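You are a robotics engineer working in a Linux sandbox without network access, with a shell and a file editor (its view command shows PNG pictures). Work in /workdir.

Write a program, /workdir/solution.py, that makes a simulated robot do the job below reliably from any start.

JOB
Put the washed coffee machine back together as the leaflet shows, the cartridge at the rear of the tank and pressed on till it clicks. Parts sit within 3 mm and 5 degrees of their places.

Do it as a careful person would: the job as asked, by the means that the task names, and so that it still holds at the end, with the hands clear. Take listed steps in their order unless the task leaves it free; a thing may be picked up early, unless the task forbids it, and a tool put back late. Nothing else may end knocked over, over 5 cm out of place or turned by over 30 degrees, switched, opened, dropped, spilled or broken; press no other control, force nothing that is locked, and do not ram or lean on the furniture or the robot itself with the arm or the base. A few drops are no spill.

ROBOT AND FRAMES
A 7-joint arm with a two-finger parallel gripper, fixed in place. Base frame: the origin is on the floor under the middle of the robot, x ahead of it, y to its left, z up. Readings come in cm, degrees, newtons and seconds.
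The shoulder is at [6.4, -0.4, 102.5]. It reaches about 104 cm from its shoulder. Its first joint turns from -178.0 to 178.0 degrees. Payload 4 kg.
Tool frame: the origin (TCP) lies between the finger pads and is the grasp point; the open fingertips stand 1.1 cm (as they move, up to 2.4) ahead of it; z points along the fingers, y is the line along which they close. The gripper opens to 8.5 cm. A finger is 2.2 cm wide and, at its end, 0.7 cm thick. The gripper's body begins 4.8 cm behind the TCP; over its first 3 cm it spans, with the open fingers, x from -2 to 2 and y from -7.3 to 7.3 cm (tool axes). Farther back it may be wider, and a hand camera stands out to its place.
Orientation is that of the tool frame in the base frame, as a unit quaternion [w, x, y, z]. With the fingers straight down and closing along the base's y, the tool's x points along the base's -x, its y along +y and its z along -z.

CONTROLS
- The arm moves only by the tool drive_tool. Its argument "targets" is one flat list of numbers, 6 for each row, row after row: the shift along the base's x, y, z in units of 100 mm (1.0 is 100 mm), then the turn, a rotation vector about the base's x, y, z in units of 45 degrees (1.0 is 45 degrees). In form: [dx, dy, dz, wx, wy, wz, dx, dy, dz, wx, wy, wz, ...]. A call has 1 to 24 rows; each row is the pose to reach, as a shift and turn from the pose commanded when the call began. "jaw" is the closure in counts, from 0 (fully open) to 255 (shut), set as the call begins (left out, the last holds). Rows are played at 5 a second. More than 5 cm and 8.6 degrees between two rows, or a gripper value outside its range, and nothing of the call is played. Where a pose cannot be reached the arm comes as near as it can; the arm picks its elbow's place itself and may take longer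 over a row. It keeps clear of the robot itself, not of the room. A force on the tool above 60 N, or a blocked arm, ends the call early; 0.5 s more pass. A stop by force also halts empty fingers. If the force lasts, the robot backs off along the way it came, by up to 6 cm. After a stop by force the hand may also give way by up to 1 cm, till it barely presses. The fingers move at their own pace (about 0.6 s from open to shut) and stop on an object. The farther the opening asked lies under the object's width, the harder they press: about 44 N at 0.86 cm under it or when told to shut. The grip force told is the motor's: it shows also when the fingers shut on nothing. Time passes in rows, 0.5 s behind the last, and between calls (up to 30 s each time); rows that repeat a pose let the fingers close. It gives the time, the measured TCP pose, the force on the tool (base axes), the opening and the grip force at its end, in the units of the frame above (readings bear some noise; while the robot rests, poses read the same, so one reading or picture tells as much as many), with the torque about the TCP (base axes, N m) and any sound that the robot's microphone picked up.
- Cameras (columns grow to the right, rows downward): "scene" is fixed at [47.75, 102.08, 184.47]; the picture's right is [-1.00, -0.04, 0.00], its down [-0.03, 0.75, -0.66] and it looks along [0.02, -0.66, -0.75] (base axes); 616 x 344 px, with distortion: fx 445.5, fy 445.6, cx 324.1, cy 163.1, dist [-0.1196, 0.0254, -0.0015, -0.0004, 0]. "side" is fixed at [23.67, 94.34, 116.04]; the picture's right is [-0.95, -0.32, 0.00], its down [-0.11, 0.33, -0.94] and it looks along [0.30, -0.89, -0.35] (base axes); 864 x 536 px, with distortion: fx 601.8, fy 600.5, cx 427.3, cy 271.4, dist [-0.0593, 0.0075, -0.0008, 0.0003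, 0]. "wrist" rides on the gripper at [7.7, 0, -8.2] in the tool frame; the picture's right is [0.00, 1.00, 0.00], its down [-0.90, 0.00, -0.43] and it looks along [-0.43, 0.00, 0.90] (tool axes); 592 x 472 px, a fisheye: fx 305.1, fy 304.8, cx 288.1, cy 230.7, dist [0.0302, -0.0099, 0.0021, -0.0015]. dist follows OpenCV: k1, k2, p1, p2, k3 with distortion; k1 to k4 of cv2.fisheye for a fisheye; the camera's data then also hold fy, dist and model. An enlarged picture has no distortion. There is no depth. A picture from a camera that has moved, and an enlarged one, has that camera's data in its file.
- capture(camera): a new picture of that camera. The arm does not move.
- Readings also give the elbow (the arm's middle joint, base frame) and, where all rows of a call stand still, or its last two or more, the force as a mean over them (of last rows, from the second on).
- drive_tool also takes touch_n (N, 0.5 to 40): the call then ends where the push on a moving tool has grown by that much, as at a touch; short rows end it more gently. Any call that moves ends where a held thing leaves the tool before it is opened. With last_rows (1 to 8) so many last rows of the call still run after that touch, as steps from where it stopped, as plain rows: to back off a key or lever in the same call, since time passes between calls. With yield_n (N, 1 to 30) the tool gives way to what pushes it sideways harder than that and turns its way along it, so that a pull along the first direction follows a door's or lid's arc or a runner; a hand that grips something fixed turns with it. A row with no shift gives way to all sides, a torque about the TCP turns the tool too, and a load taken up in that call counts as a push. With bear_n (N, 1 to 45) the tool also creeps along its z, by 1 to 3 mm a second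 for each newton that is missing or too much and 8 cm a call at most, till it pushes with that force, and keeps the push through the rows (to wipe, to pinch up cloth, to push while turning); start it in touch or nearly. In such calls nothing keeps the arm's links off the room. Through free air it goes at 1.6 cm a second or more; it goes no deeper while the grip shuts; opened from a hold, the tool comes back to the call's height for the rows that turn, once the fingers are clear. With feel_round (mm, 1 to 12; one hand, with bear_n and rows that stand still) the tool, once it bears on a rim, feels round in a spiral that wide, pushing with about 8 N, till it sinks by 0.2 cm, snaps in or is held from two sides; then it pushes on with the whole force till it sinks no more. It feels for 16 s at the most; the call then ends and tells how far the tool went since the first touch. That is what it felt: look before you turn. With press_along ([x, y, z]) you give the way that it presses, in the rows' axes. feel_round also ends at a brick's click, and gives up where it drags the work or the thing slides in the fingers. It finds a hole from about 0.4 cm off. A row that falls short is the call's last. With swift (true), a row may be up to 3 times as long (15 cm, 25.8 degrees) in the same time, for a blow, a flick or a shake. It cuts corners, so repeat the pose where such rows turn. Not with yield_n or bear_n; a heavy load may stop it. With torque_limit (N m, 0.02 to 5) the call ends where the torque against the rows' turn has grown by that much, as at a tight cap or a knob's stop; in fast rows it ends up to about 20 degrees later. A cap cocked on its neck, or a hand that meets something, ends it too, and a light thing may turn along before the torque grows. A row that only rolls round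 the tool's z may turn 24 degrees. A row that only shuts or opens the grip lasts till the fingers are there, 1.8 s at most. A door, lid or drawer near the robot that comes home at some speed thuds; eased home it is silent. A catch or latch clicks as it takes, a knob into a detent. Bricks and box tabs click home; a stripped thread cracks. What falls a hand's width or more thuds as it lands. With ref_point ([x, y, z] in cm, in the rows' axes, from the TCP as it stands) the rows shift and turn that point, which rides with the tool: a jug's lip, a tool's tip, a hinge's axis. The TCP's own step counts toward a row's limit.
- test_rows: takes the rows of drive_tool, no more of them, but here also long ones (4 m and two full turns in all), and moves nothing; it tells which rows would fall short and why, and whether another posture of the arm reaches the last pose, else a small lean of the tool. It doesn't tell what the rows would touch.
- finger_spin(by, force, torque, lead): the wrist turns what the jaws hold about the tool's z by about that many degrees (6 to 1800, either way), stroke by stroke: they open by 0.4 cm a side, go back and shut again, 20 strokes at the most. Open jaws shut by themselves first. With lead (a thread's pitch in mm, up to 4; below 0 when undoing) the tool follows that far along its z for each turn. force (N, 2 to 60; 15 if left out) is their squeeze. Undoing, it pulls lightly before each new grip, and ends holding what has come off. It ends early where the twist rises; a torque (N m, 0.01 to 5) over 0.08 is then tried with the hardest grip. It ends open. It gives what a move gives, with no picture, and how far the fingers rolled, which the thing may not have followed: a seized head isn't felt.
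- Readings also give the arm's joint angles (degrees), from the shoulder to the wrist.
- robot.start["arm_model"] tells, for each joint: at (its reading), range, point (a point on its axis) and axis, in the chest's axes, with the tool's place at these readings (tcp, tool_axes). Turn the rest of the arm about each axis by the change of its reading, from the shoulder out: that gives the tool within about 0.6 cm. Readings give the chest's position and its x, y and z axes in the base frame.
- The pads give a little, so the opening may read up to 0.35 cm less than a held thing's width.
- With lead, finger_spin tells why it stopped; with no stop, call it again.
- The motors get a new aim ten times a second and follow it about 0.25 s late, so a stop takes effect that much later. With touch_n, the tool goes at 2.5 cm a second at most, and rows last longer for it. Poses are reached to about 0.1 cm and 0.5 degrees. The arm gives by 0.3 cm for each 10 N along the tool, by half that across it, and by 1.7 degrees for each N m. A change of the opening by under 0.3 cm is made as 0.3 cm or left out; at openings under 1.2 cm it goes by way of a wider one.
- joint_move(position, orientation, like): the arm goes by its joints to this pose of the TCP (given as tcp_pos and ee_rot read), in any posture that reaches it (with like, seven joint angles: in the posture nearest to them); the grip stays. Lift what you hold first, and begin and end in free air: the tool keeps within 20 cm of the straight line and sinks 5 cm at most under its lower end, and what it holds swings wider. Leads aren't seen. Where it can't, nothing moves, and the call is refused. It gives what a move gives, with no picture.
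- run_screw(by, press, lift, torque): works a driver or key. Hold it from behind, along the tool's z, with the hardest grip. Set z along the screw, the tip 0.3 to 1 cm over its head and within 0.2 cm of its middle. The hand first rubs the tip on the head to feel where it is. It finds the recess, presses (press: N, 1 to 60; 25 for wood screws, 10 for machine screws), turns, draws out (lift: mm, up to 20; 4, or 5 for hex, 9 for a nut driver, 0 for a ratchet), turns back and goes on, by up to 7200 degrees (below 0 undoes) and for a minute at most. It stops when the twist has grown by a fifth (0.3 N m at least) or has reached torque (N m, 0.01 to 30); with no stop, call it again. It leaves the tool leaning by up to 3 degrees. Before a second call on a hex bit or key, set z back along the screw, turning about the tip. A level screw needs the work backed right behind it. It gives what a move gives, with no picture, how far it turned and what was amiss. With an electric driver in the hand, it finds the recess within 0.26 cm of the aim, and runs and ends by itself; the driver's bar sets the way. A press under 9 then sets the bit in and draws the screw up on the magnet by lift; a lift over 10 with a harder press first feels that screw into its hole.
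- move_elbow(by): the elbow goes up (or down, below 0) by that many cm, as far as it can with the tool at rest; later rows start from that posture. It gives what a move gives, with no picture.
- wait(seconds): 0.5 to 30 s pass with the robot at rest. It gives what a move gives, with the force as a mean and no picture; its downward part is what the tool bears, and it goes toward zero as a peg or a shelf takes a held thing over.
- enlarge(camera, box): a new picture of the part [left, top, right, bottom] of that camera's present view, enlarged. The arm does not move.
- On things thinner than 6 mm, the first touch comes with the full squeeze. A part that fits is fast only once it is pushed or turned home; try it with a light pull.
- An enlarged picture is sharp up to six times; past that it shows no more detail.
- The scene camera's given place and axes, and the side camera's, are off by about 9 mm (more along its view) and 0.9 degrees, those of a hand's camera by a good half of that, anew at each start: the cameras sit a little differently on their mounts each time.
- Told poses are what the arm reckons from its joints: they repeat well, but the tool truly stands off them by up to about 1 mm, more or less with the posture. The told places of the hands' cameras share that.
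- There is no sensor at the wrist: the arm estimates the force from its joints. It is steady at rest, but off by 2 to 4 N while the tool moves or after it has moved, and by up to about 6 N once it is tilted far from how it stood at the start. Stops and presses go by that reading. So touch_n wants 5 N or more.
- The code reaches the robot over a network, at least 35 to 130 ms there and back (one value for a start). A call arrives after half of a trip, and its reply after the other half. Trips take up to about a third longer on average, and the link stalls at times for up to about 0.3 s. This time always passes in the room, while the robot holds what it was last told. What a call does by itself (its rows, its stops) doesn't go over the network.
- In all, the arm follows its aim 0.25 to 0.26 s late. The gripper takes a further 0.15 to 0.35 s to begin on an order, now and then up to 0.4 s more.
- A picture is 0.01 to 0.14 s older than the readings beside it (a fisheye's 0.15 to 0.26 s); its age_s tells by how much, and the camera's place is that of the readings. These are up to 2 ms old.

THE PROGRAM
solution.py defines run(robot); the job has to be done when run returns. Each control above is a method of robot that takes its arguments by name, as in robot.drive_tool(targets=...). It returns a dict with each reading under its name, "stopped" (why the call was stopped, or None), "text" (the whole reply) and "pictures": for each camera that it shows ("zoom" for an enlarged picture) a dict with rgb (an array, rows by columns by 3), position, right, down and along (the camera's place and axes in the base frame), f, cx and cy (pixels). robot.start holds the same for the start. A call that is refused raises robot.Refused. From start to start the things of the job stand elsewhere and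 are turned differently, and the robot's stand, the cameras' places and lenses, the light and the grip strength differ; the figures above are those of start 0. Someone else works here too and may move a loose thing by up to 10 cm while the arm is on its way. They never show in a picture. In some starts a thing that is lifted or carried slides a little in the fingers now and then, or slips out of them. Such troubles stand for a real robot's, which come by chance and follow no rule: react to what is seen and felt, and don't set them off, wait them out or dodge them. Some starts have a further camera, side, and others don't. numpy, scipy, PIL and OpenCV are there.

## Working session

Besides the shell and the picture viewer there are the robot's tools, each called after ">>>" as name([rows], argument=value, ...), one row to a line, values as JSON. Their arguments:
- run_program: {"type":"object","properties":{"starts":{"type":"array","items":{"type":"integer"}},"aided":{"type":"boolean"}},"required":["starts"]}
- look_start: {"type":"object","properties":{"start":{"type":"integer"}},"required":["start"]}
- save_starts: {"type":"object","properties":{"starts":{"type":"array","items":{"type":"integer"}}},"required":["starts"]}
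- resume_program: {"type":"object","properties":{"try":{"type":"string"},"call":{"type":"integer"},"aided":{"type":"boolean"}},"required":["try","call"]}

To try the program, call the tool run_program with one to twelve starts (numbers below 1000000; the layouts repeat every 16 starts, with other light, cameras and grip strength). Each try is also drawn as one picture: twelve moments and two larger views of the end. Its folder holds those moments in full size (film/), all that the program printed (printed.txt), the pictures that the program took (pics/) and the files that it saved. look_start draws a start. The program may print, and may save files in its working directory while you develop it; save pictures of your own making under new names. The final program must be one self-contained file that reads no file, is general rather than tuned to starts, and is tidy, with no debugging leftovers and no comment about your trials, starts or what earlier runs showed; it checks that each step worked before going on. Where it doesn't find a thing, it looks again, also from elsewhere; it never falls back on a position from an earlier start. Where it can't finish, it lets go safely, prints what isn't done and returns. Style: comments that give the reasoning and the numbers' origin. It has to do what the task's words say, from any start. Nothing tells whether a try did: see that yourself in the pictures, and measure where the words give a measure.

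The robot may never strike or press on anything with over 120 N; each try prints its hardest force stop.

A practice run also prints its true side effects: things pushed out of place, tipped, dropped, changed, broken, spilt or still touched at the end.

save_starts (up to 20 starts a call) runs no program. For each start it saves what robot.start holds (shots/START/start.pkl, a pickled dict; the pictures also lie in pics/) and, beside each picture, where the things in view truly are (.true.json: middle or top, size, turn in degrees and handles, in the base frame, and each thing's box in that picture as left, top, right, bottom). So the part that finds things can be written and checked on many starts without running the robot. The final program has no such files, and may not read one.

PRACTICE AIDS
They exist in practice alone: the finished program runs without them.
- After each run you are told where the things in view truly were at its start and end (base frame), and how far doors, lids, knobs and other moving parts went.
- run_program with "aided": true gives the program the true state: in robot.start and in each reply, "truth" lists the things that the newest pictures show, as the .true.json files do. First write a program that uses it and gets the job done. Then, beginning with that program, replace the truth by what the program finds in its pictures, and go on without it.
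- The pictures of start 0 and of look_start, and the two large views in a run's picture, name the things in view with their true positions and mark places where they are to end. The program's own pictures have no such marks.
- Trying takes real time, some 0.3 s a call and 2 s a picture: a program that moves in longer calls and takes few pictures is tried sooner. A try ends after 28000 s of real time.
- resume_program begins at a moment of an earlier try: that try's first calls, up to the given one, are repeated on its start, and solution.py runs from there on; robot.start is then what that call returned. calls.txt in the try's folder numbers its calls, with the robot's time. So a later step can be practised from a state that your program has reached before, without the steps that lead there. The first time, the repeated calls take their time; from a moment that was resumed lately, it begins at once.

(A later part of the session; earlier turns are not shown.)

```bash
cd /workdir && cat src/c_vision.py
```

```text
from b_parts import *


# ----------------------------------------------------------------------------------------
# Pictures.
# ----------------------------------------------------------------------------------------
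def camera_pose(picture):
    return frame(picture['position'], picture['right'], picture['down'], picture['along'])


def lens_pixels(picture, points):
    """Where points, given in the camera's frame, fall in a picture that has lens distortion."""
    matrix = np.array([[picture['f'], 0, picture['cx']], [0, picture['fy'], picture['cy']], [0, 0, 1]])
    project = cv2.fisheye.projectPoints if picture['model'] == 'fisheye' else cv2.projectPoints
    points = np.ascontiguousarray(points, float).reshape(-1, 1, 3)
    return project(points, np.zeros(3), np.zeros(3), matrix, np.array(picture['dist'], float))[0][:, 0]


def sample(image, uv):
    """The image's values at the pixel positions in an array of rows by columns by 2."""
    uv = uv.astype(np.float32)
    return cv2.remap(image, uv[..., 0], uv[..., 1], cv2.INTER_LINEAR, borderMode=cv2.BORDER_REPLICATE)


def tones(rgb):
    """Log brightness, redness and blueness. A change of light or exposure only shifts these."""
    r, g, b = np.moveaxis(np.log(cv2.GaussianBlur(rgb.astype(np.float32), (0, 0), 1.0) + 8), -1, 0)
    return np.stack([(r + g + b) / 3, r - g, b - g], -1)


# How much the bare table varies in those three within a picture.
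TABLE_SPREAD = np.array([0.22, 0.025, 0.035], np.float32)


def table_likeness(tone, table):
    return np.exp(-0.5 * np.sum(((tone - table) / TABLE_SPREAD) ** 2, -1))


def table_tone(tone):
    """The commonest of the light ones among these tones: the floor and most parts are darker."""
    tone = tone[::len(tone) // 600 + 1]
    tone = tone[tone[:, 0] > np.percentile(tone[:, 0], 85) - 0.5]
    like = table_likeness(tone[:, None], tone)
    weights = like[like.sum(1).argmax()]
    return weights @ tone / weights.sum()


def find_table(pictures, hand):
    """The table's frame: the rectangle of its size that covers most of what has its colour.
    That is the commonest light colour within reach, on the side where the hand starts."""
    span = np.arange(-170, 171.0)
    x, y = np.meshgrid(span, span)
    ground = np.stack([x, y, np.full_like(x, TABLE_HEIGHT)], -1)
    in_reach = (np.abs(np.hypot(x, y) - 70) < 25) & (np.abs(wrap(heading((x, y)) - heading(hand))) < 50)
    evidence = np.zeros(x.shape, np.float32)
    for picture in pictures:
        local = apply(inv(camera_pose(picture)), ground)
        uv = lens_pixels(picture, local).reshape(*x.shape, 2)
        seen = (local[..., 2] > 0.6 * np.linalg.norm(local, axis=-1)) & np.all(
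            (uv > 0) & (uv < picture['rgb'].shape[1::-1]), -1)
        tone = sample(tones(picture['rgb']), uv)
        # Things hide parts of the table, so another colour tells less than its own does.
        evidence += seen * (table_likeness(tone, table_tone(tone[seen & in_reach])) - 0.15)
    best = (-np.inf, None)
    for yaw in range(0, 180, 2):
        turned = cv2.getRotationMatrix2D((170, 170), yaw, 1)
        cover = cv2.blur(cv2.warpAffine(evidence, turned, x.shape), tuple(2 * TABLE_HALF.astype(int) + 1))
        _, score, _, spot = cv2.minMaxLoc(cover)
        if score > best[0]:
            middle = cv2.invertAffineTransform(turned) @ [*spot, 1] - 170
            best = (score, shift(*middle, TABLE_HEIGHT) @ turn(Z, yaw))
    table = best[1]
    return table if table[:2, 1] @ table[:2, 3] > 0 else table @ turn(Z, 180)


class Camera:
    """The wrist camera. `mount` is how it truly sits against its told pose; see `fit`."""

    def __init__(self, robot, tool, table):
        self.robot, self.lens, self.table = robot, robot.start['pictures']['wrist'], table
        self.on_tool = inv(tool) @ camera_pose(self.lens)
        self.mount = np.eye(4)

    def view(self, tool, opening, middle, radius):
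        """An enlarged picture of the ball round `middle`, as far as the camera sees it."""
        local = apply(inv(tool @ self.on_tool), middle)
        size = np.array(self.lens['rgb'].shape[1::-1])
        half = np.clip(self.lens['f'] * np.arctan2(radius, np.linalg.norm(local)), 45, size[1] / 2 - 1)
        centre = np.clip(lens_pixels(self.lens, local)[0], half, size - half)
        box = [int(v) for v in (*(centre - half), *(centre + half))]
        picture = self.robot.enlarge(camera='wrist', box=box)['pictures']['zoom']
        return View(picture, self, tool, opening)


class View:
    """A picture without distortion, with the pose and opening that the hand had."""

    def __init__(self, picture, camera, tool, opening):
        self.rgb, self.camera, self.tool, self.maps = picture['rgb'], camera, tool, {}
        self.told, self.f = camera_pose(picture), picture['f']
        self.centre = np.array([picture['cx'], picture['cy']])
        self.size = np.array(self.rgb.shape[1::-1])
        self.fingers = finger_model(round(opening, 1))

    @property
    def pose(self):
        return self.told @ self.camera.mount

    def light(self):
        """Log brightness makes edges in shade and in light alike; the offset holds the grain down."""
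        return np.log(self.rgb.astype(np.float32) / 255 + 0.12)

    def tone(self):
        """The picture's tones less those of the table in it."""
        tone = tones(self.rgb)
        uv = np.stack(np.meshgrid(*[np.arange(4, size, 8) for size in self.size]), -1).reshape(-1, 2)
        table = self.camera.table
        spots = apply(inv(table), self.point_at(uv, table[2, 3]))
        uv = uv[np.all(np.abs(spots[:, :2]) < TABLE_HALF, 1)] if np.mean(np.abs(spots[:, :2]) < TABLE_HALF) > 0.6 else uv
        return tone - table_tone(tone[uv[:, 1], uv[:, 0]]).astype(np.float32)

    def point_at(self, uv, height):
        """Where the rays through these pixels reach that height."""
        pose = self.pose
        rays = (uv - self.centre) / self.f @ pose[:3, :2].T + pose[:3, 2]
        return pose[:3, 3] + rays * (height - pose[2, 3]) / np.minimum(rays[..., 2:], -1e-3)

    def nears(self, body, more=0.0):
        """Whether the ball round a body, made larger by `more`, reaches into the picture."""
        middle = apply(body[1], body[0].middle)
        scale = self.scale(middle)
        off = np.abs(self.pixels(middle) - self.size / 2) - self.size / 2
        return scale < self.f / 3 and off.max() < (body[0].reach + more) * scale

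    def pixels(self, points):
        local = apply(inv(self.pose), points)
        return local[..., :2] / np.maximum(local[..., 2:], 1e-3) * self.f + self.centre

    def scale(self, point):
        """Pixels to a centimetre at that point."""
        return self.f / max(apply(inv(self.pose), point)[2], 1e-3)

    def shows(self, points, bodies=()):
        """Which points are in the picture, and behind neither a finger nor a body (model, pose)."""
        uv = self.pixels(points)
        seen = np.all((uv > 3) & (uv < self.size - 4), 1)
        for model, pose in [(self.fingers, self.tool), *bodies]:
            back = inv(pose)
            seen[seen] = ~model.hides(apply(back, self.pose[:3, 3]), apply(back, points[seen]))
        return seen

    def edges(self, body, others):
        """The body's visible edges, a point every 5 pixels: points and directions in its own frame."""
        model, pose = body
        middle = apply(pose, model.middle)
        contour = model.contour(apply(inv(pose), self.pose[:3, 3]), max(5 / self.scale(middle), model.reach / 60))
        seen = self.shows(apply(pose, contour['points']), [other for other in others if other is not body])
        return {key: value[seen] for key, value in contour.items()}

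    def steps_across(self, uv, normals, reach):
        """The six strongest steps in colour along each normal: where (pixels), and how clear (0 to 1)."""
        offsets = np.arange(-reach, reach + 1.0)
        lines = uv[:, None] + offsets[:, None] * normals[:, None]
        beside = normals[:, None, ::-1] * [-1, 1]
        profile = sum(sample(self.light, lines + k * beside) for k in range(-2, 3)) / 5
        slope = np.linalg.norm(gaussian_filter1d(profile, 0.9, axis=1, order=1), axis=2)
        a, b, c = slope[:, :-2], slope[:, 1:-1], slope[:, 2:]
        peaks = np.where((b > a) & (b >= c), b, 0)
        places = offsets[1:-1] + np.clip(0.5 * (a - c) / np.minimum(a - 2 * b + c, -1e-9), -0.5, 0.5)
        best = np.argsort(-peaks, 1)[:, :6]
        return np.take_along_axis(places, best, 1), np.take_along_axis(peaks, best, 1)


# ----------------------------------------------------------------------------------------
# Fitting a model's edges to pictures.
# ----------------------------------------------------------------------------------------
# The slope of log brightness, per pixel, at which an edge counts half: twice that of the grain.
FAINT_EDGE = 0.03


class Guess:
    """Bodies (model, pose) that move as one, and how far they may be off: `give` holds cm and
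    degrees along and about the axes of the frame `about`. `fit` corrects the poses, and sets
    `support` to the share of their edges that the pictures bear out."""

    def __init__(self, bodies, give, about):
        self.bodies, self.give, self.about = list(bodies), np.array(give, float), about
        self.motion, self.support, self.count = np.eye(4), 0.0, 0

    @property
    def pose(self):
        return self.bodies[0][1]

    def move(self, motion):
        self.bodies = [(model, motion @ pose) for model, pose in self.bodies]
        self.about, self.motion = motion @ self.about, motion @ self.motion


def fit(views, guesses, others, spread=0.5, calibrate=False):
    """Moves the guesses till their edges lie on those in the pictures; `others` may hide them.
    `spread` is how far from its model edge a picture edge is looked for at first (cm). With
    `calibrate`, which takes views from several sides, the camera's mount and the height that
    all the guesses stand at are corrected too."""
    camera = views[0].camera
    # The mount is said to be off by about 0.5 cm and 0.5 degrees.
    give = np.concatenate([guess.give for guess in guesses] + [calibrate * np.r_[[0.6] * 6, 2.0]])
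    weights, total = 1 / np.maximum(give, 1e-4) ** 2, np.zeros(len(give))
    for step, width in enumerate(np.geomspace(spread, 0.04, 4 + int(4 * spread ** 0.5 * (1 + calibrate)))):
        if step % 2 == 0:
            bodies = [body for guess in guesses for body in guess.bodies] + others
            edges = [(view, g, b, view.edges(body, bodies)) for view in views
                     for g, guess in enumerate(guesses) for b, body in enumerate(guess.bodies) if view.nears(body)]
        rows = []
        for view, g, b, edge in edges:
            if len(edge['points']) > 3:
                own, common, *found = edge_rows(view, guesses[g].bodies[b][1], edge, guesses[g].about, width)
                slopes = np.zeros((len(own), len(give)))
                slopes[:, 6 * g:6 * g + 6], slopes[:, -7:] = own, common
                rows.append((slopes, *found, np.full(len(own), g)))
        if not rows:
            return
        slopes, offsets, strength, widths, owner = (np.concatenate(column) for column in zip(*rows))
        clear = strength ** 2 / (strength ** 2 + FAINT_EDGE ** 2)
        change = np.zeros(len(give))
        for _ in range(4):
            # Each point weighs the steps near it, strong ones more, against having no edge at all.
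            nearness = np.exp(-0.5 * ((offsets - (slopes @ change)[:, None]) / widths[:, None]) ** 2)
            belief = clear * (1 + np.minimum(strength / 0.1, 2)) * nearness
            belief /= belief.sum(1, keepdims=True) + 0.15
            # Neighbouring points share their errors, so ten of them count as one.
            weighted = slopes.T / widths ** 2 / 10
            change = np.linalg.solve(weighted * belief.sum(1) @ slopes + np.diag(weights),
                                     weighted @ np.sum(belief * offsets, 1) - weights * total)
        total += change
        borne_out = np.max(clear * nearness ** 0.5, 1)
        for g, guess in enumerate(guesses):
            guess.move(shift(0, 0, change[-1]) @ guess.about @ twist(change[6 * g:6 * g + 6]) @ inv(guess.about))
            guess.count = np.sum(owner == g)
            # A few points prove little: ten without an edge are counted in.
            guess.support = borne_out[owner == g].sum() / (guess.count + 10)
        if calibrate:
            camera.mount = camera.mount @ twist(change[-7:-1])


def edge_rows(view, pose, edge, about, width):
    """For each edge point: how it moves across its edge with its body's pose, and with the mount
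    and the height; the steps found across it (cm), their strengths, and the width they count in."""
    points = apply(pose, edge['points'])
    uv = view.pixels(points)
    tangent = unit(view.pixels(points + 0.01 * edge['tangent'] @ pose[:3, :3].T) - uv)
    normals = tangent[:, ::-1] * [-1, 1]
    local = apply(inv(view.pose), points)
    scale = view.f / local[:, 2]
    offsets, strength = view.steps_across(uv, normals, min(int(3 * width * scale.mean()) + 4, 120))
    across = np.column_stack([normals, -np.sum(normals * local[:, :2], 1) / local[:, 2]])
    turned = across @ (inv(about) @ view.pose)[:3, :3].T
    own = np.hstack([turned, np.radians(np.cross(apply(inv(about), points), turned))])
    common = np.column_stack([-across, -np.radians(np.cross(local, across)), across @ view.pose[2, :3]])
    return own, common, offsets / scale[:, None], strength, np.maximum(width, 1 / scale)


# ----------------------------------------------------------------------------------------
# Searching pictures for a part.
# ----------------------------------------------------------------------------------------
# The parts' colours as ranges of the three tones less the table's, from pictures in varied light.
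COLOURS = {
    'dark': [(-9, -0.6), (-0.09, 0.02), (-0.02, 0.2)],
    'brown': [(-9, -0.5), (0.08, 0.55), (-0.4, 0.02)],
    'gold': [(-9, 9), (0.05, 0.7), (-9, -0.45)],
    'red': [(-1.5, 9), (0.22, 9), (-0.15, 0.15)],
    'blue': [(-1.5, 9), (-9, -0.16), (0.2, 9)],
    'teal': [(-1.1, -0.3), (-0.25, -0.06), (0.03, 0.2)],
    'glass': [(-0.7, -0.1), (-0.14, -0.03), (0.0, 0.08)],
    'steel': [(-0.9, 9), (-0.06, 0.005), (0.025, 0.13)],
    'white': [(-0.7, 9), (-0.035, 0.005), (0.025, 0.08)],
    'paper': [(-1.5, 9), (-0.06, 0.03), (0.025, 0.13)],
}
DIRECTIONS = 8
# A search covers tiles of this many cells to either side; a cell is a 22nd of the part's reach.
TILE = 20


def colour_match(tone, colour):
    """1 inside the colour's ranges, falling to 0 a little outside them."""
    low, high = np.array(COLOURS[colour], np.float32).T
    outside = np.maximum(low - tone, tone - high) / np.array([0.25, 0.03, 0.02], np.float32)
    return np.clip(1 - outside.max(-1), 0, 1)


def colour_support(views, body, others):
    """The share of the body's visible surface that has its colour in the pictures."""
    model, pose = body
    points, face = model.surface(300)
    points, matches = apply(pose, points), [np.zeros(3)]
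    for view in filter(lambda view: view.nears(body), views):
        seen = model.facing(apply(inv(pose), view.pose[:3, 3]))[face]
        seen[seen] = view.shows(points[seen], [body, *others])
        tone = sample(view.tone, view.pixels(points)[None])[0]
        matches += [colour_match(tone[seen & (model.colours[face] == colour)], colour)
                    for colour in set(model.colours)]
    return float(np.concatenate(matches).mean())


def feature_maps(view, level):
    """The picture, shrunk by 2 ** (level / 2), as maps of how well each spot suits an edge of
    each direction, each colour, and the lack of each colour (0 to 100)."""
    if level not in view.maps:
        size = tuple(np.round(view.size / 2 ** (level / 2)).astype(int))
        light = cv2.resize(view.light, size, interpolation=cv2.INTER_AREA)
        gx, gy = (cv2.Sobel(light, cv2.CV_32F, *order) / 8 for order in ((1, 0), (0, 1)))
        power = np.sum(gx ** 2 + gy ** 2, -1)
        maps = []
        for angle in np.arange(DIRECTIONS) * np.pi / DIRECTIONS:
            share = np.sum((gx * np.cos(angle) + gy * np.sin(angle)) ** 2, -1) / (power + 1e-9)
            edge = cv2.dilate(share ** 3 * power / (power + (1.5 * FAINT_EDGE) ** 2), np.ones((3, 3)))
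            # Where there are edges all round, as in print, one more means little.
            maps.append(edge - 0.5 * cv2.blur(edge, (15, 15)))
        tone = cv2.resize(view.tone, size, interpolation=cv2.INTER_AREA)
        colours = [colour_match(tone, colour) for colour in COLOURS]
        maps = (100 * np.clip(maps + colours + [1 - colour for colour in colours], 0, 1)).astype(np.uint8)
        view.maps[level] = np.pad(maps, ((0, 0), (2 * TILE + 1,) * 2, (2 * TILE + 1,) * 2), constant_values=20)
    return view.maps[level]


@functools.lru_cache(maxsize=None)
def template(model, direction):
    """A model as seen from a direction: 64 edge points, their directions, and 48 points for
    colour with their maps' numbers, the last 16 of them just outside the outline."""
    eye = model.middle + 6 * model.reach * unit(direction)
    contour = model.contour(eye, model.reach / 25)
    points, face = model.surface(400)
    seen = model.facing(eye)[face] & ~model.hides(eye, points)
    beside = contour['points'] + contour['out'] * model.reach / 8
    free = ~model.hides(eye, beside + model.reach * unit(beside - eye) * 2)

    def evenly(among, count):
        return np.flatnonzero(among)[np.linspace(0, np.sum(among) - 1, count).astype(int)]

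    edge, inside, outside = evenly(np.ones(len(free)), 64), evenly(seen, 32), evenly(free, 16)
    maps = [DIRECTIONS + list(COLOURS).index(model.colours[f]) for f in np.r_[face[inside], contour['face'][outside]]]
    return (contour['points'][edge], contour['tangent'][edge], np.concatenate([points[inside], beside[outside]]),
            np.array(maps) + len(COLOURS) * (np.arange(48) >= 32))


def match_tile(view, model, poses, cell):
    """Slides the pictures of a model at these poses over a tile. Returns the best score and pose."""
    middle = apply(poses[0], model.middle)
    level = max(0, round(2 * np.log2(cell * view.scale(middle))))
    maps, zoom = feature_maps(view, level), 2 ** (level / 2)
    sights = np.einsum('nji,j->ni', poses[:, :3, :3], unit(view.pose[:3, 3] - middle))
    points, tangents, spots, spot_maps = (np.array(column) for column in zip(
        *[template(model, tuple(np.round(3 * sight))) for sight in sights]))

    def pixels(local):
        return view.pixels(local @ poses[:, :3, :3].transpose(0, 2, 1) + poses[:, None, :3, 3])

    run = pixels(points + 0.01 * tangents) - pixels(points)
    edge_maps = np.round(np.arctan2(run[..., 0], -run[..., 1]) / np.pi * DIRECTIONS).astype(int) % DIRECTIONS
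    windows = np.lib.stride_tricks.sliding_window_view(maps, (2 * TILE + 1,) * 2, axis=(1, 2))
    corner = np.round((pixels(np.concatenate([points, spots], 1)) + 0.5) / zoom + TILE + 0.5).astype(int)
    corner = np.clip(corner, 0, np.array(windows.shape[2:0:-1]) - 1)
    scores = windows[np.hstack([edge_maps, spot_maps]), corner[..., 1], corner[..., 0]].sum(1, dtype=np.uint16)
    best, row, column = np.unravel_index(scores.argmax(), scores.shape)
    found = view.point_at(view.pixels(middle) + zoom * (np.array([column, row]) - TILE), middle[2])
    return scores.max() / 100 / corner.shape[1], shift(found - middle) @ poses[best]


def search(views, part, rests, around, radius, table):
    """Rough poses of a part resting on the table within the radius, the best first."""
    model = part.model
    cell = max(model.reach / 22, 0.17)
    pitch = 1.8 * TILE * cell
    span = np.arange(-np.ceil(radius / pitch - 0.5), np.ceil(radius / pitch - 0.5) + 1) * pitch
    found = []
    for rest in rests:
        # Turning an upright part by a turn that leaves it the same shows nothing new.
        turns = part.turns if abs(rest[2, 2]) > 0.99 else 1
        turned = np.array([turn(Z, yaw) @ rest for yaw in (np.arange(0, 360 / turns, 7.5) if turns else [0])])
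        for x, y in itertools.product(span, span):
            spot = apply(inv(table), around)[:2] + (x, y)
            if np.hypot(x, y) < radius + pitch / 2 and np.all(np.abs(spot) < TABLE_HALF + pitch / 4):
                poses = shift(apply(table, (*spot, 0))) @ turned
                middle = apply(poses[0], model.middle)
                found += [match_tile(view, model, poses, cell) for view in views
                          if view.nears((model, poses[0]), pitch / 2 - model.reach)
                          and view.scale(middle) * cell > 0.7]
    return [pose for _, pose in sorted(found, key=lambda match: -match[0])]
```

```bash
cd /workdir && cat src/d_arm.py src/e_plan.py; cat dev/x_survey.py dev/truthpose.py dev/data.py
```

```text
from c_vision import *


# ----------------------------------------------------------------------------------------
# The arm.
# ----------------------------------------------------------------------------------------
class Trouble(Exception):
    """A step didn't go as it should; the message says what was seen or felt."""


# Shoulder to elbow, elbow to wrist and wrist to TCP, from the robot's arm model.
UPPER_ARM, FOREARM, HAND = 42.08, 31.43, 30.95
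# The wrist is kept 0.9 cm short of the stretched arm and 3 cm short of the folded one.
FARTHEST, NEAREST = 72.6, 27.5
# A row may take 5 cm and 8.6 degrees; a call 24 rows.
ROW_CM, ROW_DEGREES, ROWS = 4.0, 7.2, 24
FINGERS_DOWN = turn(X, 180)


def as_numbers(pose):
    """A tool pose as position, lean (a level rotation vector) and heading. Unlike rotations,
    these tell one turn of the wrist from the next, and they keep the hand upright in between."""
    lean = unit(np.cross(-Z, pose[:3, 2])) * angle_between(-Z, pose[:3, 2])
    upright = twist(np.r_[0, 0, 0, -lean]) @ pose
    return np.r_[pose[:3, 3], lean[:2], heading(upright[:3, 0])]


def as_pose(numbers):
    return twist(np.r_[numbers[:5], 0]) @ turn(Z, numbers[5]) @ FINGERS_DOWN


def steps(stops, pace=ROW_CM):
    """Rows along the straight lines between stops (as numbers). Each line starts and ends with
    a half step, so that corners aren't cut and a held part isn't jerked."""
    poses = []
    for a, b in zip(stops, stops[1:]):
        d = b - a
        length = max(np.linalg.norm(d[:3]) / pace, (np.linalg.norm(d[3:5]) + abs(d[5])) / ROW_DEGREES)
        count = int(np.ceil(length - 1e-6))
        poses += [as_pose(a + d * u) for u in np.r_[(np.arange(count) + 0.5) / max(count, 1), 1]]
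    return np.array(poses)


class Arm:
    """Moves the robot and keeps its latest readings."""

    def __init__(self, robot):
        self.robot = robot
        start = robot.start
        model = start['arm_model']
        self.shoulder = np.add(start['chest position'], [*model['point'][0][:2], model['point'][1][2]])
        self.sounds = ''
        self.note(start)

    def note(self, reply):
        w, x, y, z = reply['ee_rot']
        self.pose = frame(reply['tcp_pos'], *Rotation.from_quat([x, y, z, w]).as_matrix().T)
        self.opening = float(np.clip(reply['gripper_width'], 0, FULL_OPENING))
        self.force = np.array(reply.get('mean force', reply['contact_force']), float)
        self.wrist_turn = reply['joint angles'][6]
        self.stopped = reply['stopped']
        self.sounds += ' '.join(str(value) for key, value in reply.items() if 'sound' in key)

    # ------------------------------------------------------------------ reach
    def posture(self, poses):
        """For the arm with its elbow up: the elbow, the wrist, and the last three joints' angles."""
        x, z = poses[..., :3, 0], poses[..., :3, 2]
        wrist = poses[..., :3, 3] - HAND * z - self.shoulder
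        span = np.linalg.norm(wrist, axis=-1, keepdims=True)
        out = wrist / span
        side = unit(np.cross(Z, out))
        ahead = (UPPER_ARM ** 2 - FOREARM ** 2 + span ** 2) / (2 * span)
        elbow = ahead * out + np.sqrt(np.maximum(UPPER_ARM ** 2 - ahead ** 2, 0)) * np.cross(out, side)
        fore = unit(wrist - elbow)
        hinge = unit(np.cross(fore, z))

        def angle(a, b, c):
            return np.degrees(np.arctan2(np.sum(a * b, -1), np.sum(a * c, -1)))

        return (elbow + self.shoulder, wrist + self.shoulder, angle(hinge, np.cross(fore, side), side),
                angle(z, np.cross(hinge, fore), fore), angle(x, hinge, np.cross(z, hinge)))

    def strain(self, poses):
        """What each tool pose costs the arm: 0 if it is easy, infinite if it is out of reach. The
        limits leave room, as the arm moves its elbow and that changes the wrist's angles."""
        _, wrist, roll, bend, spin = self.posture(poses)
        span = np.linalg.norm(wrist - self.shoulder, axis=-1)
        radius = np.linalg.norm(poses[..., :2, 3] - self.shoulder[:2], axis=-1)
        cost = 0
        for value, easy, limit in ((span, 67, FARTHEST), (span, 34, NEAREST), (bend, 100, 114), (bend, 30, 10),
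                                   (np.abs(roll), 50, 115), (np.abs(spin), 100, 155), (radius, 28, 20)):
            share = np.maximum((value - easy) / (limit - easy), 0)
            cost = cost + np.where(share > 1, np.inf, 1.5 * share ** 2)
        return cost

    def within_reach(self, numbers):
        """The pose moved level, towards the shoulder or away from it, as far as the wrist needs."""
        wrist = apply(as_pose(numbers), (0, 0, -HAND)) - self.shoulder
        nearest, farthest = np.sqrt(np.maximum(np.array([NEAREST + 3, FARTHEST - 0.5]) ** 2 - wrist[2] ** 2, 0))
        radius = np.linalg.norm(wrist[:2])
        return numbers + np.r_[wrist[:2] * (np.clip(radius, nearest, farthest) / radius - 1), 0, 0, 0, 0]

    def numbers(self, pose=None):
        """A pose (else the present one) as numbers, its heading in the turn that the wrist has there."""
        spin = self.wrist_turn if pose is None else self.posture(pose)[4]
        numbers = as_numbers(self.pose if pose is None else pose)
        rough = heading(numbers[:3] - HAND * as_pose(numbers)[:3, 2] - self.shoulder) + spin
        numbers[5] = rough + wrap(numbers[5] - rough)
        return numbers

    # ------------------------------------------------------------------ moves
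    def play(self, poses, **options):
        """Drives through the poses; tells whether it got to the last. Each call's rows count from
        the measured pose, which takes out what the arm sags under a load."""
        poses = list(poses)
        while poses:
            rows = np.array([np.r_[pose[:3, 3] - self.pose[:3, 3], rotvec(pose @ inv(self.pose))]
                             for pose in poses[:ROWS]])
            # Far round, rotation vectors lie farther apart than the turns they stand for.
            too_far = np.linalg.norm(np.diff(rows[:, 3:], axis=0), axis=1) > 8.3
            count = 1 + np.argmax(too_far) if too_far.any() else len(rows)
            targets = (rows[:count] / np.repeat([10, 45], 3)).ravel().tolist()
            self.note(self.robot.drive_tool(targets=targets, **options))
            miss = inv(poses[count - 1]) @ self.pose
            if self.stopped or np.linalg.norm(miss[:3, 3]) > 0.8 or np.linalg.norm(rotvec(miss)) > 1.3:
                return False
            poses = poses[count:]
        return True

    def glide(self, pose, pace=2.0, **options):
        """Goes straight to a pose nearby and comes to rest there."""
        a, b = as_numbers(self.pose), as_numbers(pose)
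        b[5] = a[5] + wrap(b[5] - a[5])
        return self.play([*steps([a, b], pace), pose], **options)

    def open_to(self, opening):
        """Sets the fingers and stands still till they are there (1.4 s, with their delay)."""
        jaw = int(round(255 * np.clip(1 - opening / FULL_OPENING, 0, 1)))
        self.note(self.robot.drive_tool(targets=[0.0] * 6 * 4, jaw=jaw))
from d_arm import *


# ----------------------------------------------------------------------------------------
# Where things are, and ways between them.
# ----------------------------------------------------------------------------------------
def placed(poses, balls):
    """Balls given in a frame, for each of that frame's poses."""
    centres = balls[..., :3] @ np.swapaxes(poses[..., :3, :3], -1, -2) + poses[..., None, :3, 3]
    return np.concatenate([centres, np.broadcast_to(balls[..., 3:], (*centres.shape[:-1], 1))], -1)


def gaps_to(model, pose, balls, most):
    """How far each ball (a flat list) is from a thing; no more is told than `most`."""
    gaps = np.full(len(balls), float(most))
    local = apply(inv(pose), balls[:, :3])
    outside = np.abs(local - model.middle) - model.half
    near = np.maximum(np.maximum(outside[:, 0], outside[:, 1]), outside[:, 2]) - balls[:, 3] < most
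    gaps[near] = np.minimum(model.distance(local[near]) - balls[near, 3], most)
    return gaps


class Scene:
    """The table and the poses of the things on it. A part in the hand is not among them."""

    def __init__(self, table):
        self.table, self.poses = table, {}

    @property
    def height(self):
        return self.table[2, 3]

    def clearance(self, balls, without=(), most=3.0):
        """The least gap of each set of balls to the table, the room and the things. Walls and a
        counter stand just past the table's ends and back."""
        flat = balls.reshape(-1, 4)
        if not len(flat):
            return np.zeros(balls.shape[:-2])
        x, y, z = apply(inv(self.table), flat[:, :3]).T
        gaps = np.minimum(np.minimum(TABLE_HALF[0] + 3 - np.abs(x), TABLE_HALF[1] - y), z) - flat[:, 3]
        low, high = (flat[:, :3] - flat[:, 3:]).min(0), (flat[:, :3] + flat[:, 3:]).max(0)
        for name, pose in self.poses.items():
            model = PARTS[name].model
            middle = apply(pose, model.middle)
            if name not in without and np.linalg.norm(middle - np.clip(middle, low, high)) < model.reach + most:
                gaps = np.minimum(gaps, gaps_to(model, pose, flat, most))
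        return np.minimum(gaps.reshape(balls.shape[:-1]).min(-1), most)


def arm_balls(arm, poses, balls):
    """The hand's balls at each pose, and the forearm's, which may pass low over the machine."""
    elbow, wrist = arm.posture(poses)[:2]
    forearm = wrist[..., None, :] + np.array([[0.2], [0.4], [0.6]]) * (elbow - wrist)[..., None, :]
    forearm = np.concatenate([forearm, np.full((*forearm.shape[:-1], 1), 5.0)], -1)
    return np.concatenate([placed(poses, balls), forearm], -2)


def route(arm, scene, goal, balls):
    """The lowest way to a pose that keeps 2.5 cm from everything, or as near to that as its ends
    allow. Over a distance it passes 14 cm above the table, higher than any loose thing, as
    those may have been moved since they were seen."""
    a, b = arm.numbers(), arm.numbers(goal)
    hangs = max(numbers[2] - np.min(placed(as_pose(numbers), balls) @ [0, 0, 1, -1]) for numbers in (a, b))
    ways = [[a, b]] if np.linalg.norm((b - a)[:2]) < 6 else []
    for height in scene.height + hangs + np.array([14, 19, 24, 29, 34]):
        over = [arm.within_reach(np.r_[n[:2], max(n[2], height), n[3:]]) for n in (a, b)]
        ways.append([a, over[0], arm.within_reach((over[0] + over[1]) / 2), over[1], b])
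    best = (-np.inf, None)
    for stops in ways:
        poses = np.concatenate([[arm.pose], steps(stops, 2.0)])
        gaps = scene.clearance(arm_balls(arm, poses, balls))
        gone = np.linalg.norm(poses[:, None, :3, 3] - poses[[0, -1], :3, 3], axis=-1)
        spare = np.min(gaps - np.minimum(2.5, np.min(gaps[[0, -1]] + 0.1 * gone, 1)))
        _, wrist, _, bend, _ = arm.posture(poses[1:])
        reached = np.linalg.norm(wrist - arm.shoulder, axis=1).max() < FARTHEST + 0.4 and bend.max() < 116
        if reached and gaps.min() > min(0.3, gaps[0], gaps[-1]) - 0.1 and spare > best[0]:
            best = (spare, stops)
        if best[0] > -0.15:
            break
    if best[1] is None:
        raise Trouble('there is no free way for the arm')
    return steps(best[1])


@functools.lru_cache(maxsize=None)
def sight_frames():
    """Frames whose z looks down at the origin, up to 50 degrees off the vertical, rolled all round."""
    return np.array([turn(radial(side), slant) @ turn(Z, roll) @ FINGERS_DOWN
                     for slant in range(0, 51, 10) for side in range(0, 360 if slant else 1, 30)
                     for roll in range(0, 360, 20)])


def viewpoints(arm, scene, camera, target, distance, balls):
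    """Tool poses that put the target 14 degrees above the middle of the wrist picture, clear of
    the fingers, with their costs and their lines of sight."""
    sights = sight_frames()
    poses = shift(target) @ sights @ shift(0, 0, -distance) @ turn(X, -14) @ inv(camera.on_tool)
    cost = arm.strain(poses) + np.abs(arm.posture(poses)[4]) / 200
    fit_for_it = np.isfinite(cost)
    poses, cost, sights = poses[fit_for_it], cost[fit_for_it], sights[fit_for_it]
    clear = scene.clearance(arm_balls(arm, poses, balls), most=4) >= 4
    return poses[clear], cost[clear], sights[clear, :3, 2]
import pickle
class Spy:
    def __init__(s, r): s.r = r; s.start = r.start; s.things = {t['name']: t for t in r.start.get('truth', [])}; s.Refused = r.Refused
    def __getattr__(s, k):
        f = getattr(s.r, k)
        def g(**kw):
            rep = f(**kw)
            for t in rep.get('truth', []) or []: s.things[t['name']] = t
            return rep
        return g
def run(robot):
    robot = Spy(robot)
    arm = Arm(robot); camera = Camera(robot, arm.pose)
    pics = robot.start['pictures']
    scene = Scene(find_table([pics['scene'], pics['wrist']], arm.pose[:3, 3]))
    balls = hand_balls(8.5); views = []
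    xs = [-44, -22, 0, 22, 44]
    if apply(inv(scene.table), arm.pose[:3, 3])[0] > 0: xs = xs[::-1]
    def take(kind, goal, target, rad):
        try: ok = arm.play([*route(arm, scene, goal, balls), goal, goal])
        except Trouble as e: print(kind, e); return
        if not ok: print(kind, 'short', np.round(goal[:3, 3], 1), np.round(arm.pose[:3, 3], 1), np.round(arm.posture(goal)[2:]), arm.stopped)
        v = camera.view(arm.pose, arm.opening, target, rad)
        views.append(dict(kind=kind, rgb=v.rgb, told=v.told, f=v.f, centre=v.centre, tool=v.tool, opening=arm.opening, q7=(arm.wrist_turn, arm.posture(arm.pose)[2:])))
    def shot(kind, local, dist, rad, w):
        target = apply(scene.table, local)
        poses, cost, sight = viewpoints(arm, scene, camera, target, dist, balls)
        cost = cost + angle_between(sight, scene.table[:3, :3] @ w) / 12 + angle_between(poses[:, :3, 1], scene.table[:3, 0]) / 40
        cost[poses[:, 2, 3] < scene.height + 32] += 100
        take(kind, poses[cost.argmin()], target, rad)
    for x in xs: shot('survey', (x, -9, 0), 54, 28, (0, 0, -1))
    shot('wide', (5, 15, 8), 62, 45, (0, .6, -.8))
    scene.poses = truth_poses(robot.things.values())
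    if 'leaflet' not in scene.poses: scene.poses['leaflet'] = scene.table @ shift(22, 20, 0)
    target = apply(scene.poses['machine'], (0, 0, 8))
    poses, cost, sight = viewpoints(arm, scene, camera, target, 36, balls)
    new = np.full((2, len(poses)), 1.0); cost = cost + angle_between(sight, -Z) / 40
    for k in range(5):
        i = np.argmin(cost - 2.5 * new.sum(0))
        take('calib', poses[i], target, 17)
        new = np.minimum(new, [angle_between(sight, sight[i]) / 40, angle_between(poses[:, :3, 1], poses[i, :3, 1]) / 70])
    names = sorted([n for n in scene.poses if n not in ('machine', 'leaflet')], key=lambda n: heading(scene.poses[n][:3, 3]))
    for n in names:
        m = PARTS[n].model; target = apply(scene.poses[n], m.middle)
        poses, cost, sight = viewpoints(arm, scene, camera, target, 17 + 1.2 * m.reach, balls)
        if not len(poses): print('no view', n); continue
        take(n, poses[np.argmin(cost + angle_between(sight, -Z) / 25)], target, m.reach + 2)
    pickle.dump(dict(views=views, table=scene.table, on_tool=camera.on_tool, truth=truth_poses(robot.things.values())), open('survey.pkl', 'wb'))
TRUTH_NAMES = {'coffee machine': 'machine', 'water tank': 'tank', 'riser pipe': 'pipe', 'tank lid': 'tank lid', 'coffee jug': 'jug', 'jug lid': 'jug lid',
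  'mixing tube': 'tube', 'basket bracket': 'bracket', 'filter basket': 'basket', 'mesh filter': 'mesh', 'basket lid': 'basket lid', 'outlet arm': 'outlet arm',
  'coffee scoop': 'scoop', 'filter cartridge': 'cartridge', 'drying block': 'block', 'leaflet': 'leaflet'}
def truth_poses(things):
    out = {}
    for t in things:
        n = TRUTH_NAMES.get(t['name'])
        if n is None: continue
        R = turn(Z, t['yaw'])
        if n == 'cartridge': R = R @ turn(Y, t['tilt'])
        if n == 'scoop': R = R @ turn(X, t['tilt'])
        out[n] = shift(t['centre']) @ R @ shift(-PARTS[n].model.middle)
    if 'block' not in out and 'tube' in out: out['block'] = out['tube'] @ shift(0, 0, -.4)
    return out
import sys,pickle,time,glob,os; sys.path.insert(0,'/workdir/src')
from c_vision import *
from PIL import Image
np.set_printoptions(suppress=True,precision=2,linewidth=200)
class Cam: 
    def __init__(s): s.mount=np.eye(4)
def mkview(v,cam):
    t=v['told']; w=View(dict(rgb=v['rgb'],position=t[:3,3],right=t[:3,0],down=t[:3,1],along=t[:3,2],f=v['f'],cx=v['centre'][0],cy=v['centre'][1]),cam,v['tool'],v['opening']); w.kind=v.get('kind'); return w
exec(open('/workdir/dev/truthpose.py').read())
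import json
def start_truth(s):
    th={}
    for f in glob.glob(f'/workdir/shots/{s%16}/pics/*.true.json'):
        for t in json.load(open(f))['things']: th[t['name']]=t
    return truth_poses(th.values())
def load(run):
    d=pickle.load(open(f'/workdir/runs/{run}/survey.pkl','rb')); cam=Cam()
    cam.table=d['table']; d['cam']=cam; d['start']=start_truth(int(run.split('start')[1])); d['views']=[mkview(v,cam) for v in d['views']]; return d
def draw(view,bodies,others=(),size=480,gamma=.8):
    im=cv2.resize(((view.rgb/255.)**gamma*255).astype(np.uint8),(size,size),interpolation=cv2.INTER_CUBIC); k=size/view.size[0]
    for b in bodies:
        e=view.edges(b,list(bodies)+list(others))
        for (u,v) in (view.pixels(apply(b[1],e['points']))+.5)*k-.5:
            if 0<=u<size-1 and 0<=v<size-1: im[int(round(v)),int(round(u))]=(0,255,0); im[min(int(round(v))+1,size-1),int(round(u))]=(255,0,255)
    return im
def sheet(ims,cols=4,out='/workdir/tmp/a.png'):
    ims=list(ims)
    while len(ims)%cols: ims.append(ims[0]*0)
    Image.fromarray(np.vstack([np.hstack(ims[i:i+cols]) for i in range(0,len(ims),cols)])).save(out)
RUNS=sorted(r.split('/')[-2] for r in glob.glob('/workdir/runs/*/survey.pkl') if '009_' not in r)
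def level(model,pose): return shift(*apply(pose,model.middle)[:2],pose[2,3])
```

View /workdir/start0/pics/000_side.png

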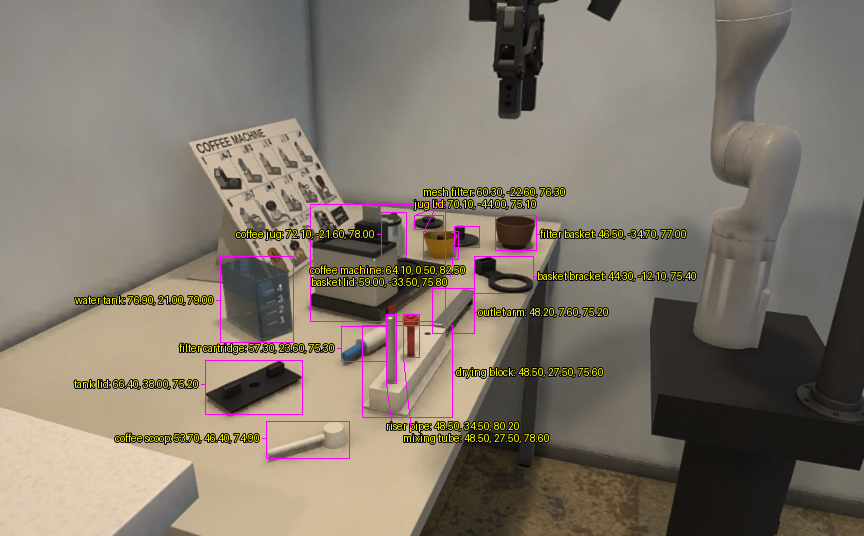

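```bash
cd /workdir && cat dump.py dev/t_search.py dev/t_fit.py dev/t_col.py; ls runs tmp | head -80; python3 dump.py | head -40
```

```text
import json,pickle,glob
for s in range(16):
    d=pickle.load(open(f'shots/{s}/start.pkl','rb'))
    T={}
    for f in glob.glob(f'shots/{s}/pics/*.true.json'):
        for t in json.load(open(f))['things']: T[t['name']]=t
    print('=====',s,d['tcp_pos'],d['ee_rot'],d['chest position'],d['arm_model']['point'][1],{c:[round(float(x),1) for x in p['position']] for c,p in d['pictures'].items()})
    for n,t in T.items(): print('  ',n,t['centre'],t['size'],t['yaw'],t['tilt'],t['foot_top_z'], {k:v for k,v in t.items() if k not in ('name','centre','size','yaw','tilt','foot_top_z','box')} or '')
from data import *
def err(n,P,Q):
    m=PARTS[n].model; e=np.linalg.norm(apply(P,m.middle)[:2]-apply(Q,m.middle)[:2])
    if PARTS[n].turns==0: a=angle_between(P[:3,2],Q[:3,2])
    else: a=min(np.linalg.norm(rotvec(inv(Q)@P@S)) for S in PARTS[n].likenesses())
    return e,a
for run in RUNS:
    d=load(run); T=d['start']; sv=[v for v in d['views'] if v.kind=='survey']; line=''; t0=time.time()
    for n in PARTS:
        if n in ('pipe','tube') or n not in T: continue
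        c=search(sv if n!='leaflet' else [v for v in d['views'] if v.kind=='wide'],PARTS[n],PARTS[n].rests[:1],d['table'][:3,3],70,d['table'])
        E=[err(n,P,T[n]) for P in c[:40]]
        k=[i for i,(e,a) in enumerate(E) if e<2.0 and (a<15 or (a>165 and n in('tank','outlet arm')))]
        line+=f'{n}:{k[0] if k else None}({E[k[0]][0]:.1f},{E[k[0]][1]:.0f}) ' if k else f'{n}:NONE{np.round(E[0],1)} '
    print(run,round(time.time()-t0,1),line)
from data import *
rng=np.random.default_rng(0); out={}
for run in RUNS:
    d=load(run); T=d['truth']; m=PARTS['machine'].model
    cal=[v for v in d['views'] if v.kind=='calib']; t=time.time()
    P=T['machine']; M,s=fit(cal[1:],[(m,P)],[],[.5,.5,.5,0,0,2],P,.6,True); P=M@P
    M,s=fit(cal[1:],[(m,P)],[],[.5,.5,.5,0,0,2],P,.1,True); P=M@P
    print(run,'mount',d['cam'].mount[:3,3],rotvec(d['cam'].mount),'machine',P[:3,3]-T['machine'][:3,3],rotvec(P@inv(T['machine']))[2].round(1),round(s,2),round(time.time()-t,1))
    dz=P[2,3]-74; res={'machine':P}; line=''
    for v in d['views']:
        if v.kind in PARTS:
            n=v.kind; model=PARTS[n].model; Q=shift(0,0,dz)@T[n]; A=level(model,Q)
            Q0=A@twist(np.r_[rng.normal(0,.3,2),0,0,0,rng.normal(0,3)])@inv(A)@Q
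            oth=[(PARTS[o].model,T[o]) for o in T if o!=n]
            M,s=fit([v],[(model,Q0)],oth,[.6,.6,.02,.2,.2,6],A,.5); res[n]=M@Q0
            e=apply(res[n],model.middle)-apply(Q,model.middle)
            line+=f"{n}:{e[0]:.2f},{e[1]:.2f},{rotvec(res[n]@inv(Q))[2] if PARTS[n].turns or n=='cartridge' else 0:.0f}|{s:.2f}  "
    print('   ',line); out[run]=(d['cam'].mount,res)
pickle.dump(out,open('/workdir/tmp/fits.pkl','wb'))
from data import *
exec(open('truthpose.py').read())
import json
fits=pickle.load(open('/workdir/tmp/fits.pkl','rb'))
stats={}
for run in RUNS:
    d=load(run); T=d['truth']; s=int(run.split('start')[1])
    th={}
    for f in glob.glob(f'/workdir/shots/{s}/pics/*.true.json'):
        for t in json.load(open(f))['things']: th[t['name']]=t
    P0=truth_poses(th.values())['machine']; m=PARTS['machine'].model
    if s in (0,6,7):
        for v in d['views'][:12]:
            r=[fit([v],[(m,P)],[],[1,1,.5,0,0,2],P,.6)[1] for P in (P0,T['machine'])]
            print(s,v.kind,np.round(r,2),np.round(np.linalg.norm(v.tool[:3,3]-apply(P0,m.middle)),1),np.round(v.tool[:3,3]-P0[:3,3]))
        continue
    d['cam'].mount,res=fits[run]
    B={n:(PARTS[n].model,p) for n,p in res.items()}
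    for v in d['views']:
        tone=tones(v.rgb)
        g=np.stack(np.meshgrid(np.arange(-58,59,1.),np.arange(-33,34,1.),[0]),-1).reshape(-1,3); g=apply(d['table'],g); g=g[v.shows(g)]
        ref=table_tone(sample(tone,v.pixels(g)[None])[0])
        g=g[v.shows(g,list(B.values())+[(PARTS['leaflet'].model,T['leaflet'])]*('leaflet' in T) if 'leaflet' in T else list(B.values()))]
        stats.setdefault('table',[]).append(sample(tone,v.pixels(g[::5])[None])[0]-ref)
        for n,(model,p) in B.items():
            pts,face=model.surface(300); w=apply(p,pts); ok=model.facing(apply(inv(p),v.pose[:3,3]))[face]
            ok[ok]=v.shows(w[ok],list(B.values()))
            if not ok.any(): continue
            t=sample(tone,v.pixels(w[ok])[None])[0]-ref
            for c in set(model.colours[face[ok]]): stats.setdefault(c+':'+n,[]).append(t[model.colours[face[ok]]==c])
for k in sorted(stats):
    a=np.concatenate(stats[k]); print(f'{k:20s}',len(a),*[np.percentile(a[:,i],[5,25,50,75,95]).round(2) for i in range(3)])
runs:
002_start2
003_start2
004_start2
005_start2
006_start2
007_start0
008_start0
009_start0
009_start3
010_start0
010_start12
010_start3
010_start5
010_start6
010_start7
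010_start8
010_start9

tmp:
a.png
b.png
fits.pkl
scene0.png
scene1.png
side0.png
side1.png
wrist0.png
wrist1.png
===== 0 [35.49, 29.17, 110.68] [0.0, 0.0, 1.0, 0.0] [-0.01, 0.0, 102.48] [6.38, -0.38, 0.0] {'scene': [47.8, 102.1, 184.5], 'wrist': [27.8, 29.2, 118.8], 'side': [23.7, 94.3, 116.0]}
   coffee machine [64.1, 0.5, 82.5] [25.0, 14.0, 17.0] -98.0 0 [74.0, 91.0] 
   water tank [76.9, 21.0, 79.0] [5.8, 11.0, 10.0] -115.0 0 [74.0, 84.0] 
   riser pipe [48.5, 34.5, 80.2] [1.2, 1.2, 11.7] -90.0 0 [74.4, 86.1] 
   tank lid [66.4, 38.0, 75.2] [5.8, 11.0, 2.5] -22.0 0 [74.0, 76.5] 
   coffee jug [72.1, -21.6, 78.0] [13.1, 9.2, 8.0] -87.0 0 [74.0, 82.0] 
   jug lid [70.1, -44.0, 75.1] [7.6, 7.4, 2.2] -160.0 0 [74.0, 76.2] 
   mixing tube [48.5, 27.5, 78.6] [2.2, 2.1, 8.5] -90.0 0 [74.4, 82.9] 
   basket bracket [44.3, -12.1, 75.4] [13.4, 8.6, 2.8] 141.0 0 [74.0, 76.8] 
   filter basket [46.5, -34.7, 77.0] [9.0, 9.0, 6.0] 117.0 0 [74.0, 80.0] 
   mesh filter [60.3, -22.6, 76.3] [7.3, 7.3, 4.7] 79.0 0 [74.0, 78.7] 
   basket lid [59.0, -33.5, 75.8] [9.2, 9.2, 3.7] -90.0 0 [74.0, 77.7] 
   outlet arm [48.2, 7.6, 75.2] [15.7, 2.2, 2.4] 88.0 0 [74.0, 76.4] 
   coffee scoop [53.7, 46.4, 74.9] [3.2, 1.8, 9.3] -43.0 90 [74.0, 75.8] 
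   filter cartridge [57.3, 23.6, 75.3] [2.6, 2.6, 8.7] 75.0 90 [74.0, 76.6] 
   drying block [48.5, 27.5, 75.6] [19.0, 6.0, 3.2] -90.0 0 [74.0, 77.2] 
===== 1 [52.6, -1.61, 104.39] [0.0, 0.0, 1.0, 0.001] [-0.02, -0.0, 102.48] [6.38, 0.38, 0.0] {'scene': [19.2, 71.3, 149.4], 'wrist': [45.0, -1.6, 112.5], 'side': [-63.0, 178.4, 152.3]}
   coffee machine [68.8, 2.3, 82.5] [25.0, 14.0, 17.0] -96.0 0 [74.0, 91.0] 
   water tank [67.3, 22.6, 79.0] [5.8, 11.0, 10.0] -90.0 0 [74.0, 84.0] 
   riser pipe [53.5, 34.5, 80.2] [1.2, 1.2, 11.7] -90.0 0 [74.4, 86.1] 
   tank lid [81.0, 28.3, 75.2] [5.8, 11.0, 2.5] 31.0 0 [74.0, 76.5] 
   coffee jug [74.2, -25.2, 78.0] [13.1, 9.2, 8.0] -87.0 0 [74.0, 82.0] 
   jug lid [74.7, -41.6, 75.1] [7.6, 7.4, 2.2] -76.0 0 [74.0, 76.2] 
   mixing tube [53.5, 27.5, 78.6] [2.2, 2.1, 8.5] -90.0 0 [74.4, 82.9] 
   basket bracket [50.4, -11.5, 75.4] [13.4, 8.6, 2.8] 165.0 0 [74.0, 76.8] 
   filter basket [50.9, -25.0, 77.0] [9.0, 9.0, 6.0] -78.0 0 [74.0, 80.0] 
   mesh filter [63.7, -18.9, 76.3] [7.3, 7.3, 4.7] -89.0 0 [74.0, 78.7] 
   basket lid [55.7, -39.3, 75.8] [9.2, 9.2, 3.7] 5.0 0 [74.0, 77.7] 
   outlet arm [53.9, 4.6, 75.2] [15.7, 2.2, 2.4] 107.0 0 [74.0, 76.4] 
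   coffee scoop [57.6, 35.6, 74.9] [3.2, 1.8, 9.3] 17.0 90 [74.0, 75.8] 
   filter cartridge [62.8, 41.8, 75.3] [2.6, 2.6, 8.7] 93.0 90 [74.0, 76.6] 
   drying block [53.5, 27.5, 75.6] [19.0, 6.0, 3.2] -90.0 0 [74.0, 77.2] 
===== 2 [50.54, -9.71, 107.57] [0.001, -0.001, 1.0, 0.0] [0.0, -0.0, 102.48] [6.07, -0.53, 0.0] {'scene': [-25.6, 77.2, 175.8], 'wrist': [42.9, -9.8, 115.7], 'side': [-95.5, 151.5, 176.5]}
   coffee machine [55.3, 1.0, 82.5] [25.0, 14.0, 17.0] -75.0 0 [74.0, 91.0] 
   water tank [75.4, 14.0, 79.0] [5.8, 11.0, 10.0] -128.0 0 [74.0, 84.0] 
   riser pipe [46.8, 35.7, 80.2] [1.2, 1.2, 11.7] -102.0 0 [74.4, 86.1] 
   tank lid [70.0, 25.4, 75.2] [5.8, 11.0, 2.5] -94.0 0 [74.0, 76.5] 
   coffee jug [60.9, -26.1, 78.0] [13.1, 9.2, 8.0] -105.0 0 [74.0, 82.0] 
   jug lid [63.7, -40.3, 75.1] [7.6, 7.4, 2.2] -98.0 0 [74.0, 76.2] 
   mixing tube [45.4, 28.8, 78.6] [2.2, 2.1, 8.5] -102.0 0 [74.4, 82.9] Traceback (most recent call last):
  File "/workdir/dump.py", line 8, in <module>
    for n,t in T.items(): print('  ',n,t['centre'],t['size'],t['yaw'],t['tilt'],t['foot_top_z'], {k:v for k,v in t.items() if k not in ('name','centre','size','yaw','tilt','foot_top_z','box')} or '')
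                          ~~~~~^^^^^^^^^^^^^^^^^^^^^^^^^^^^^^^^^^^^^^^^^^^^^^^^^^^^^^^^^^^^^^^^^^^^^^^^^^^^^^^^^^^^^^^^^^^^^^^^^^^^^^^^^^^^^^^^^^^^^^^^^^^^^^^^^^^^^^^^^^^^^^^^^^^^^^^^^^^^^^^^^^^^^^^^
BrokenPipeError: [Errno 32] Broken pipe
```

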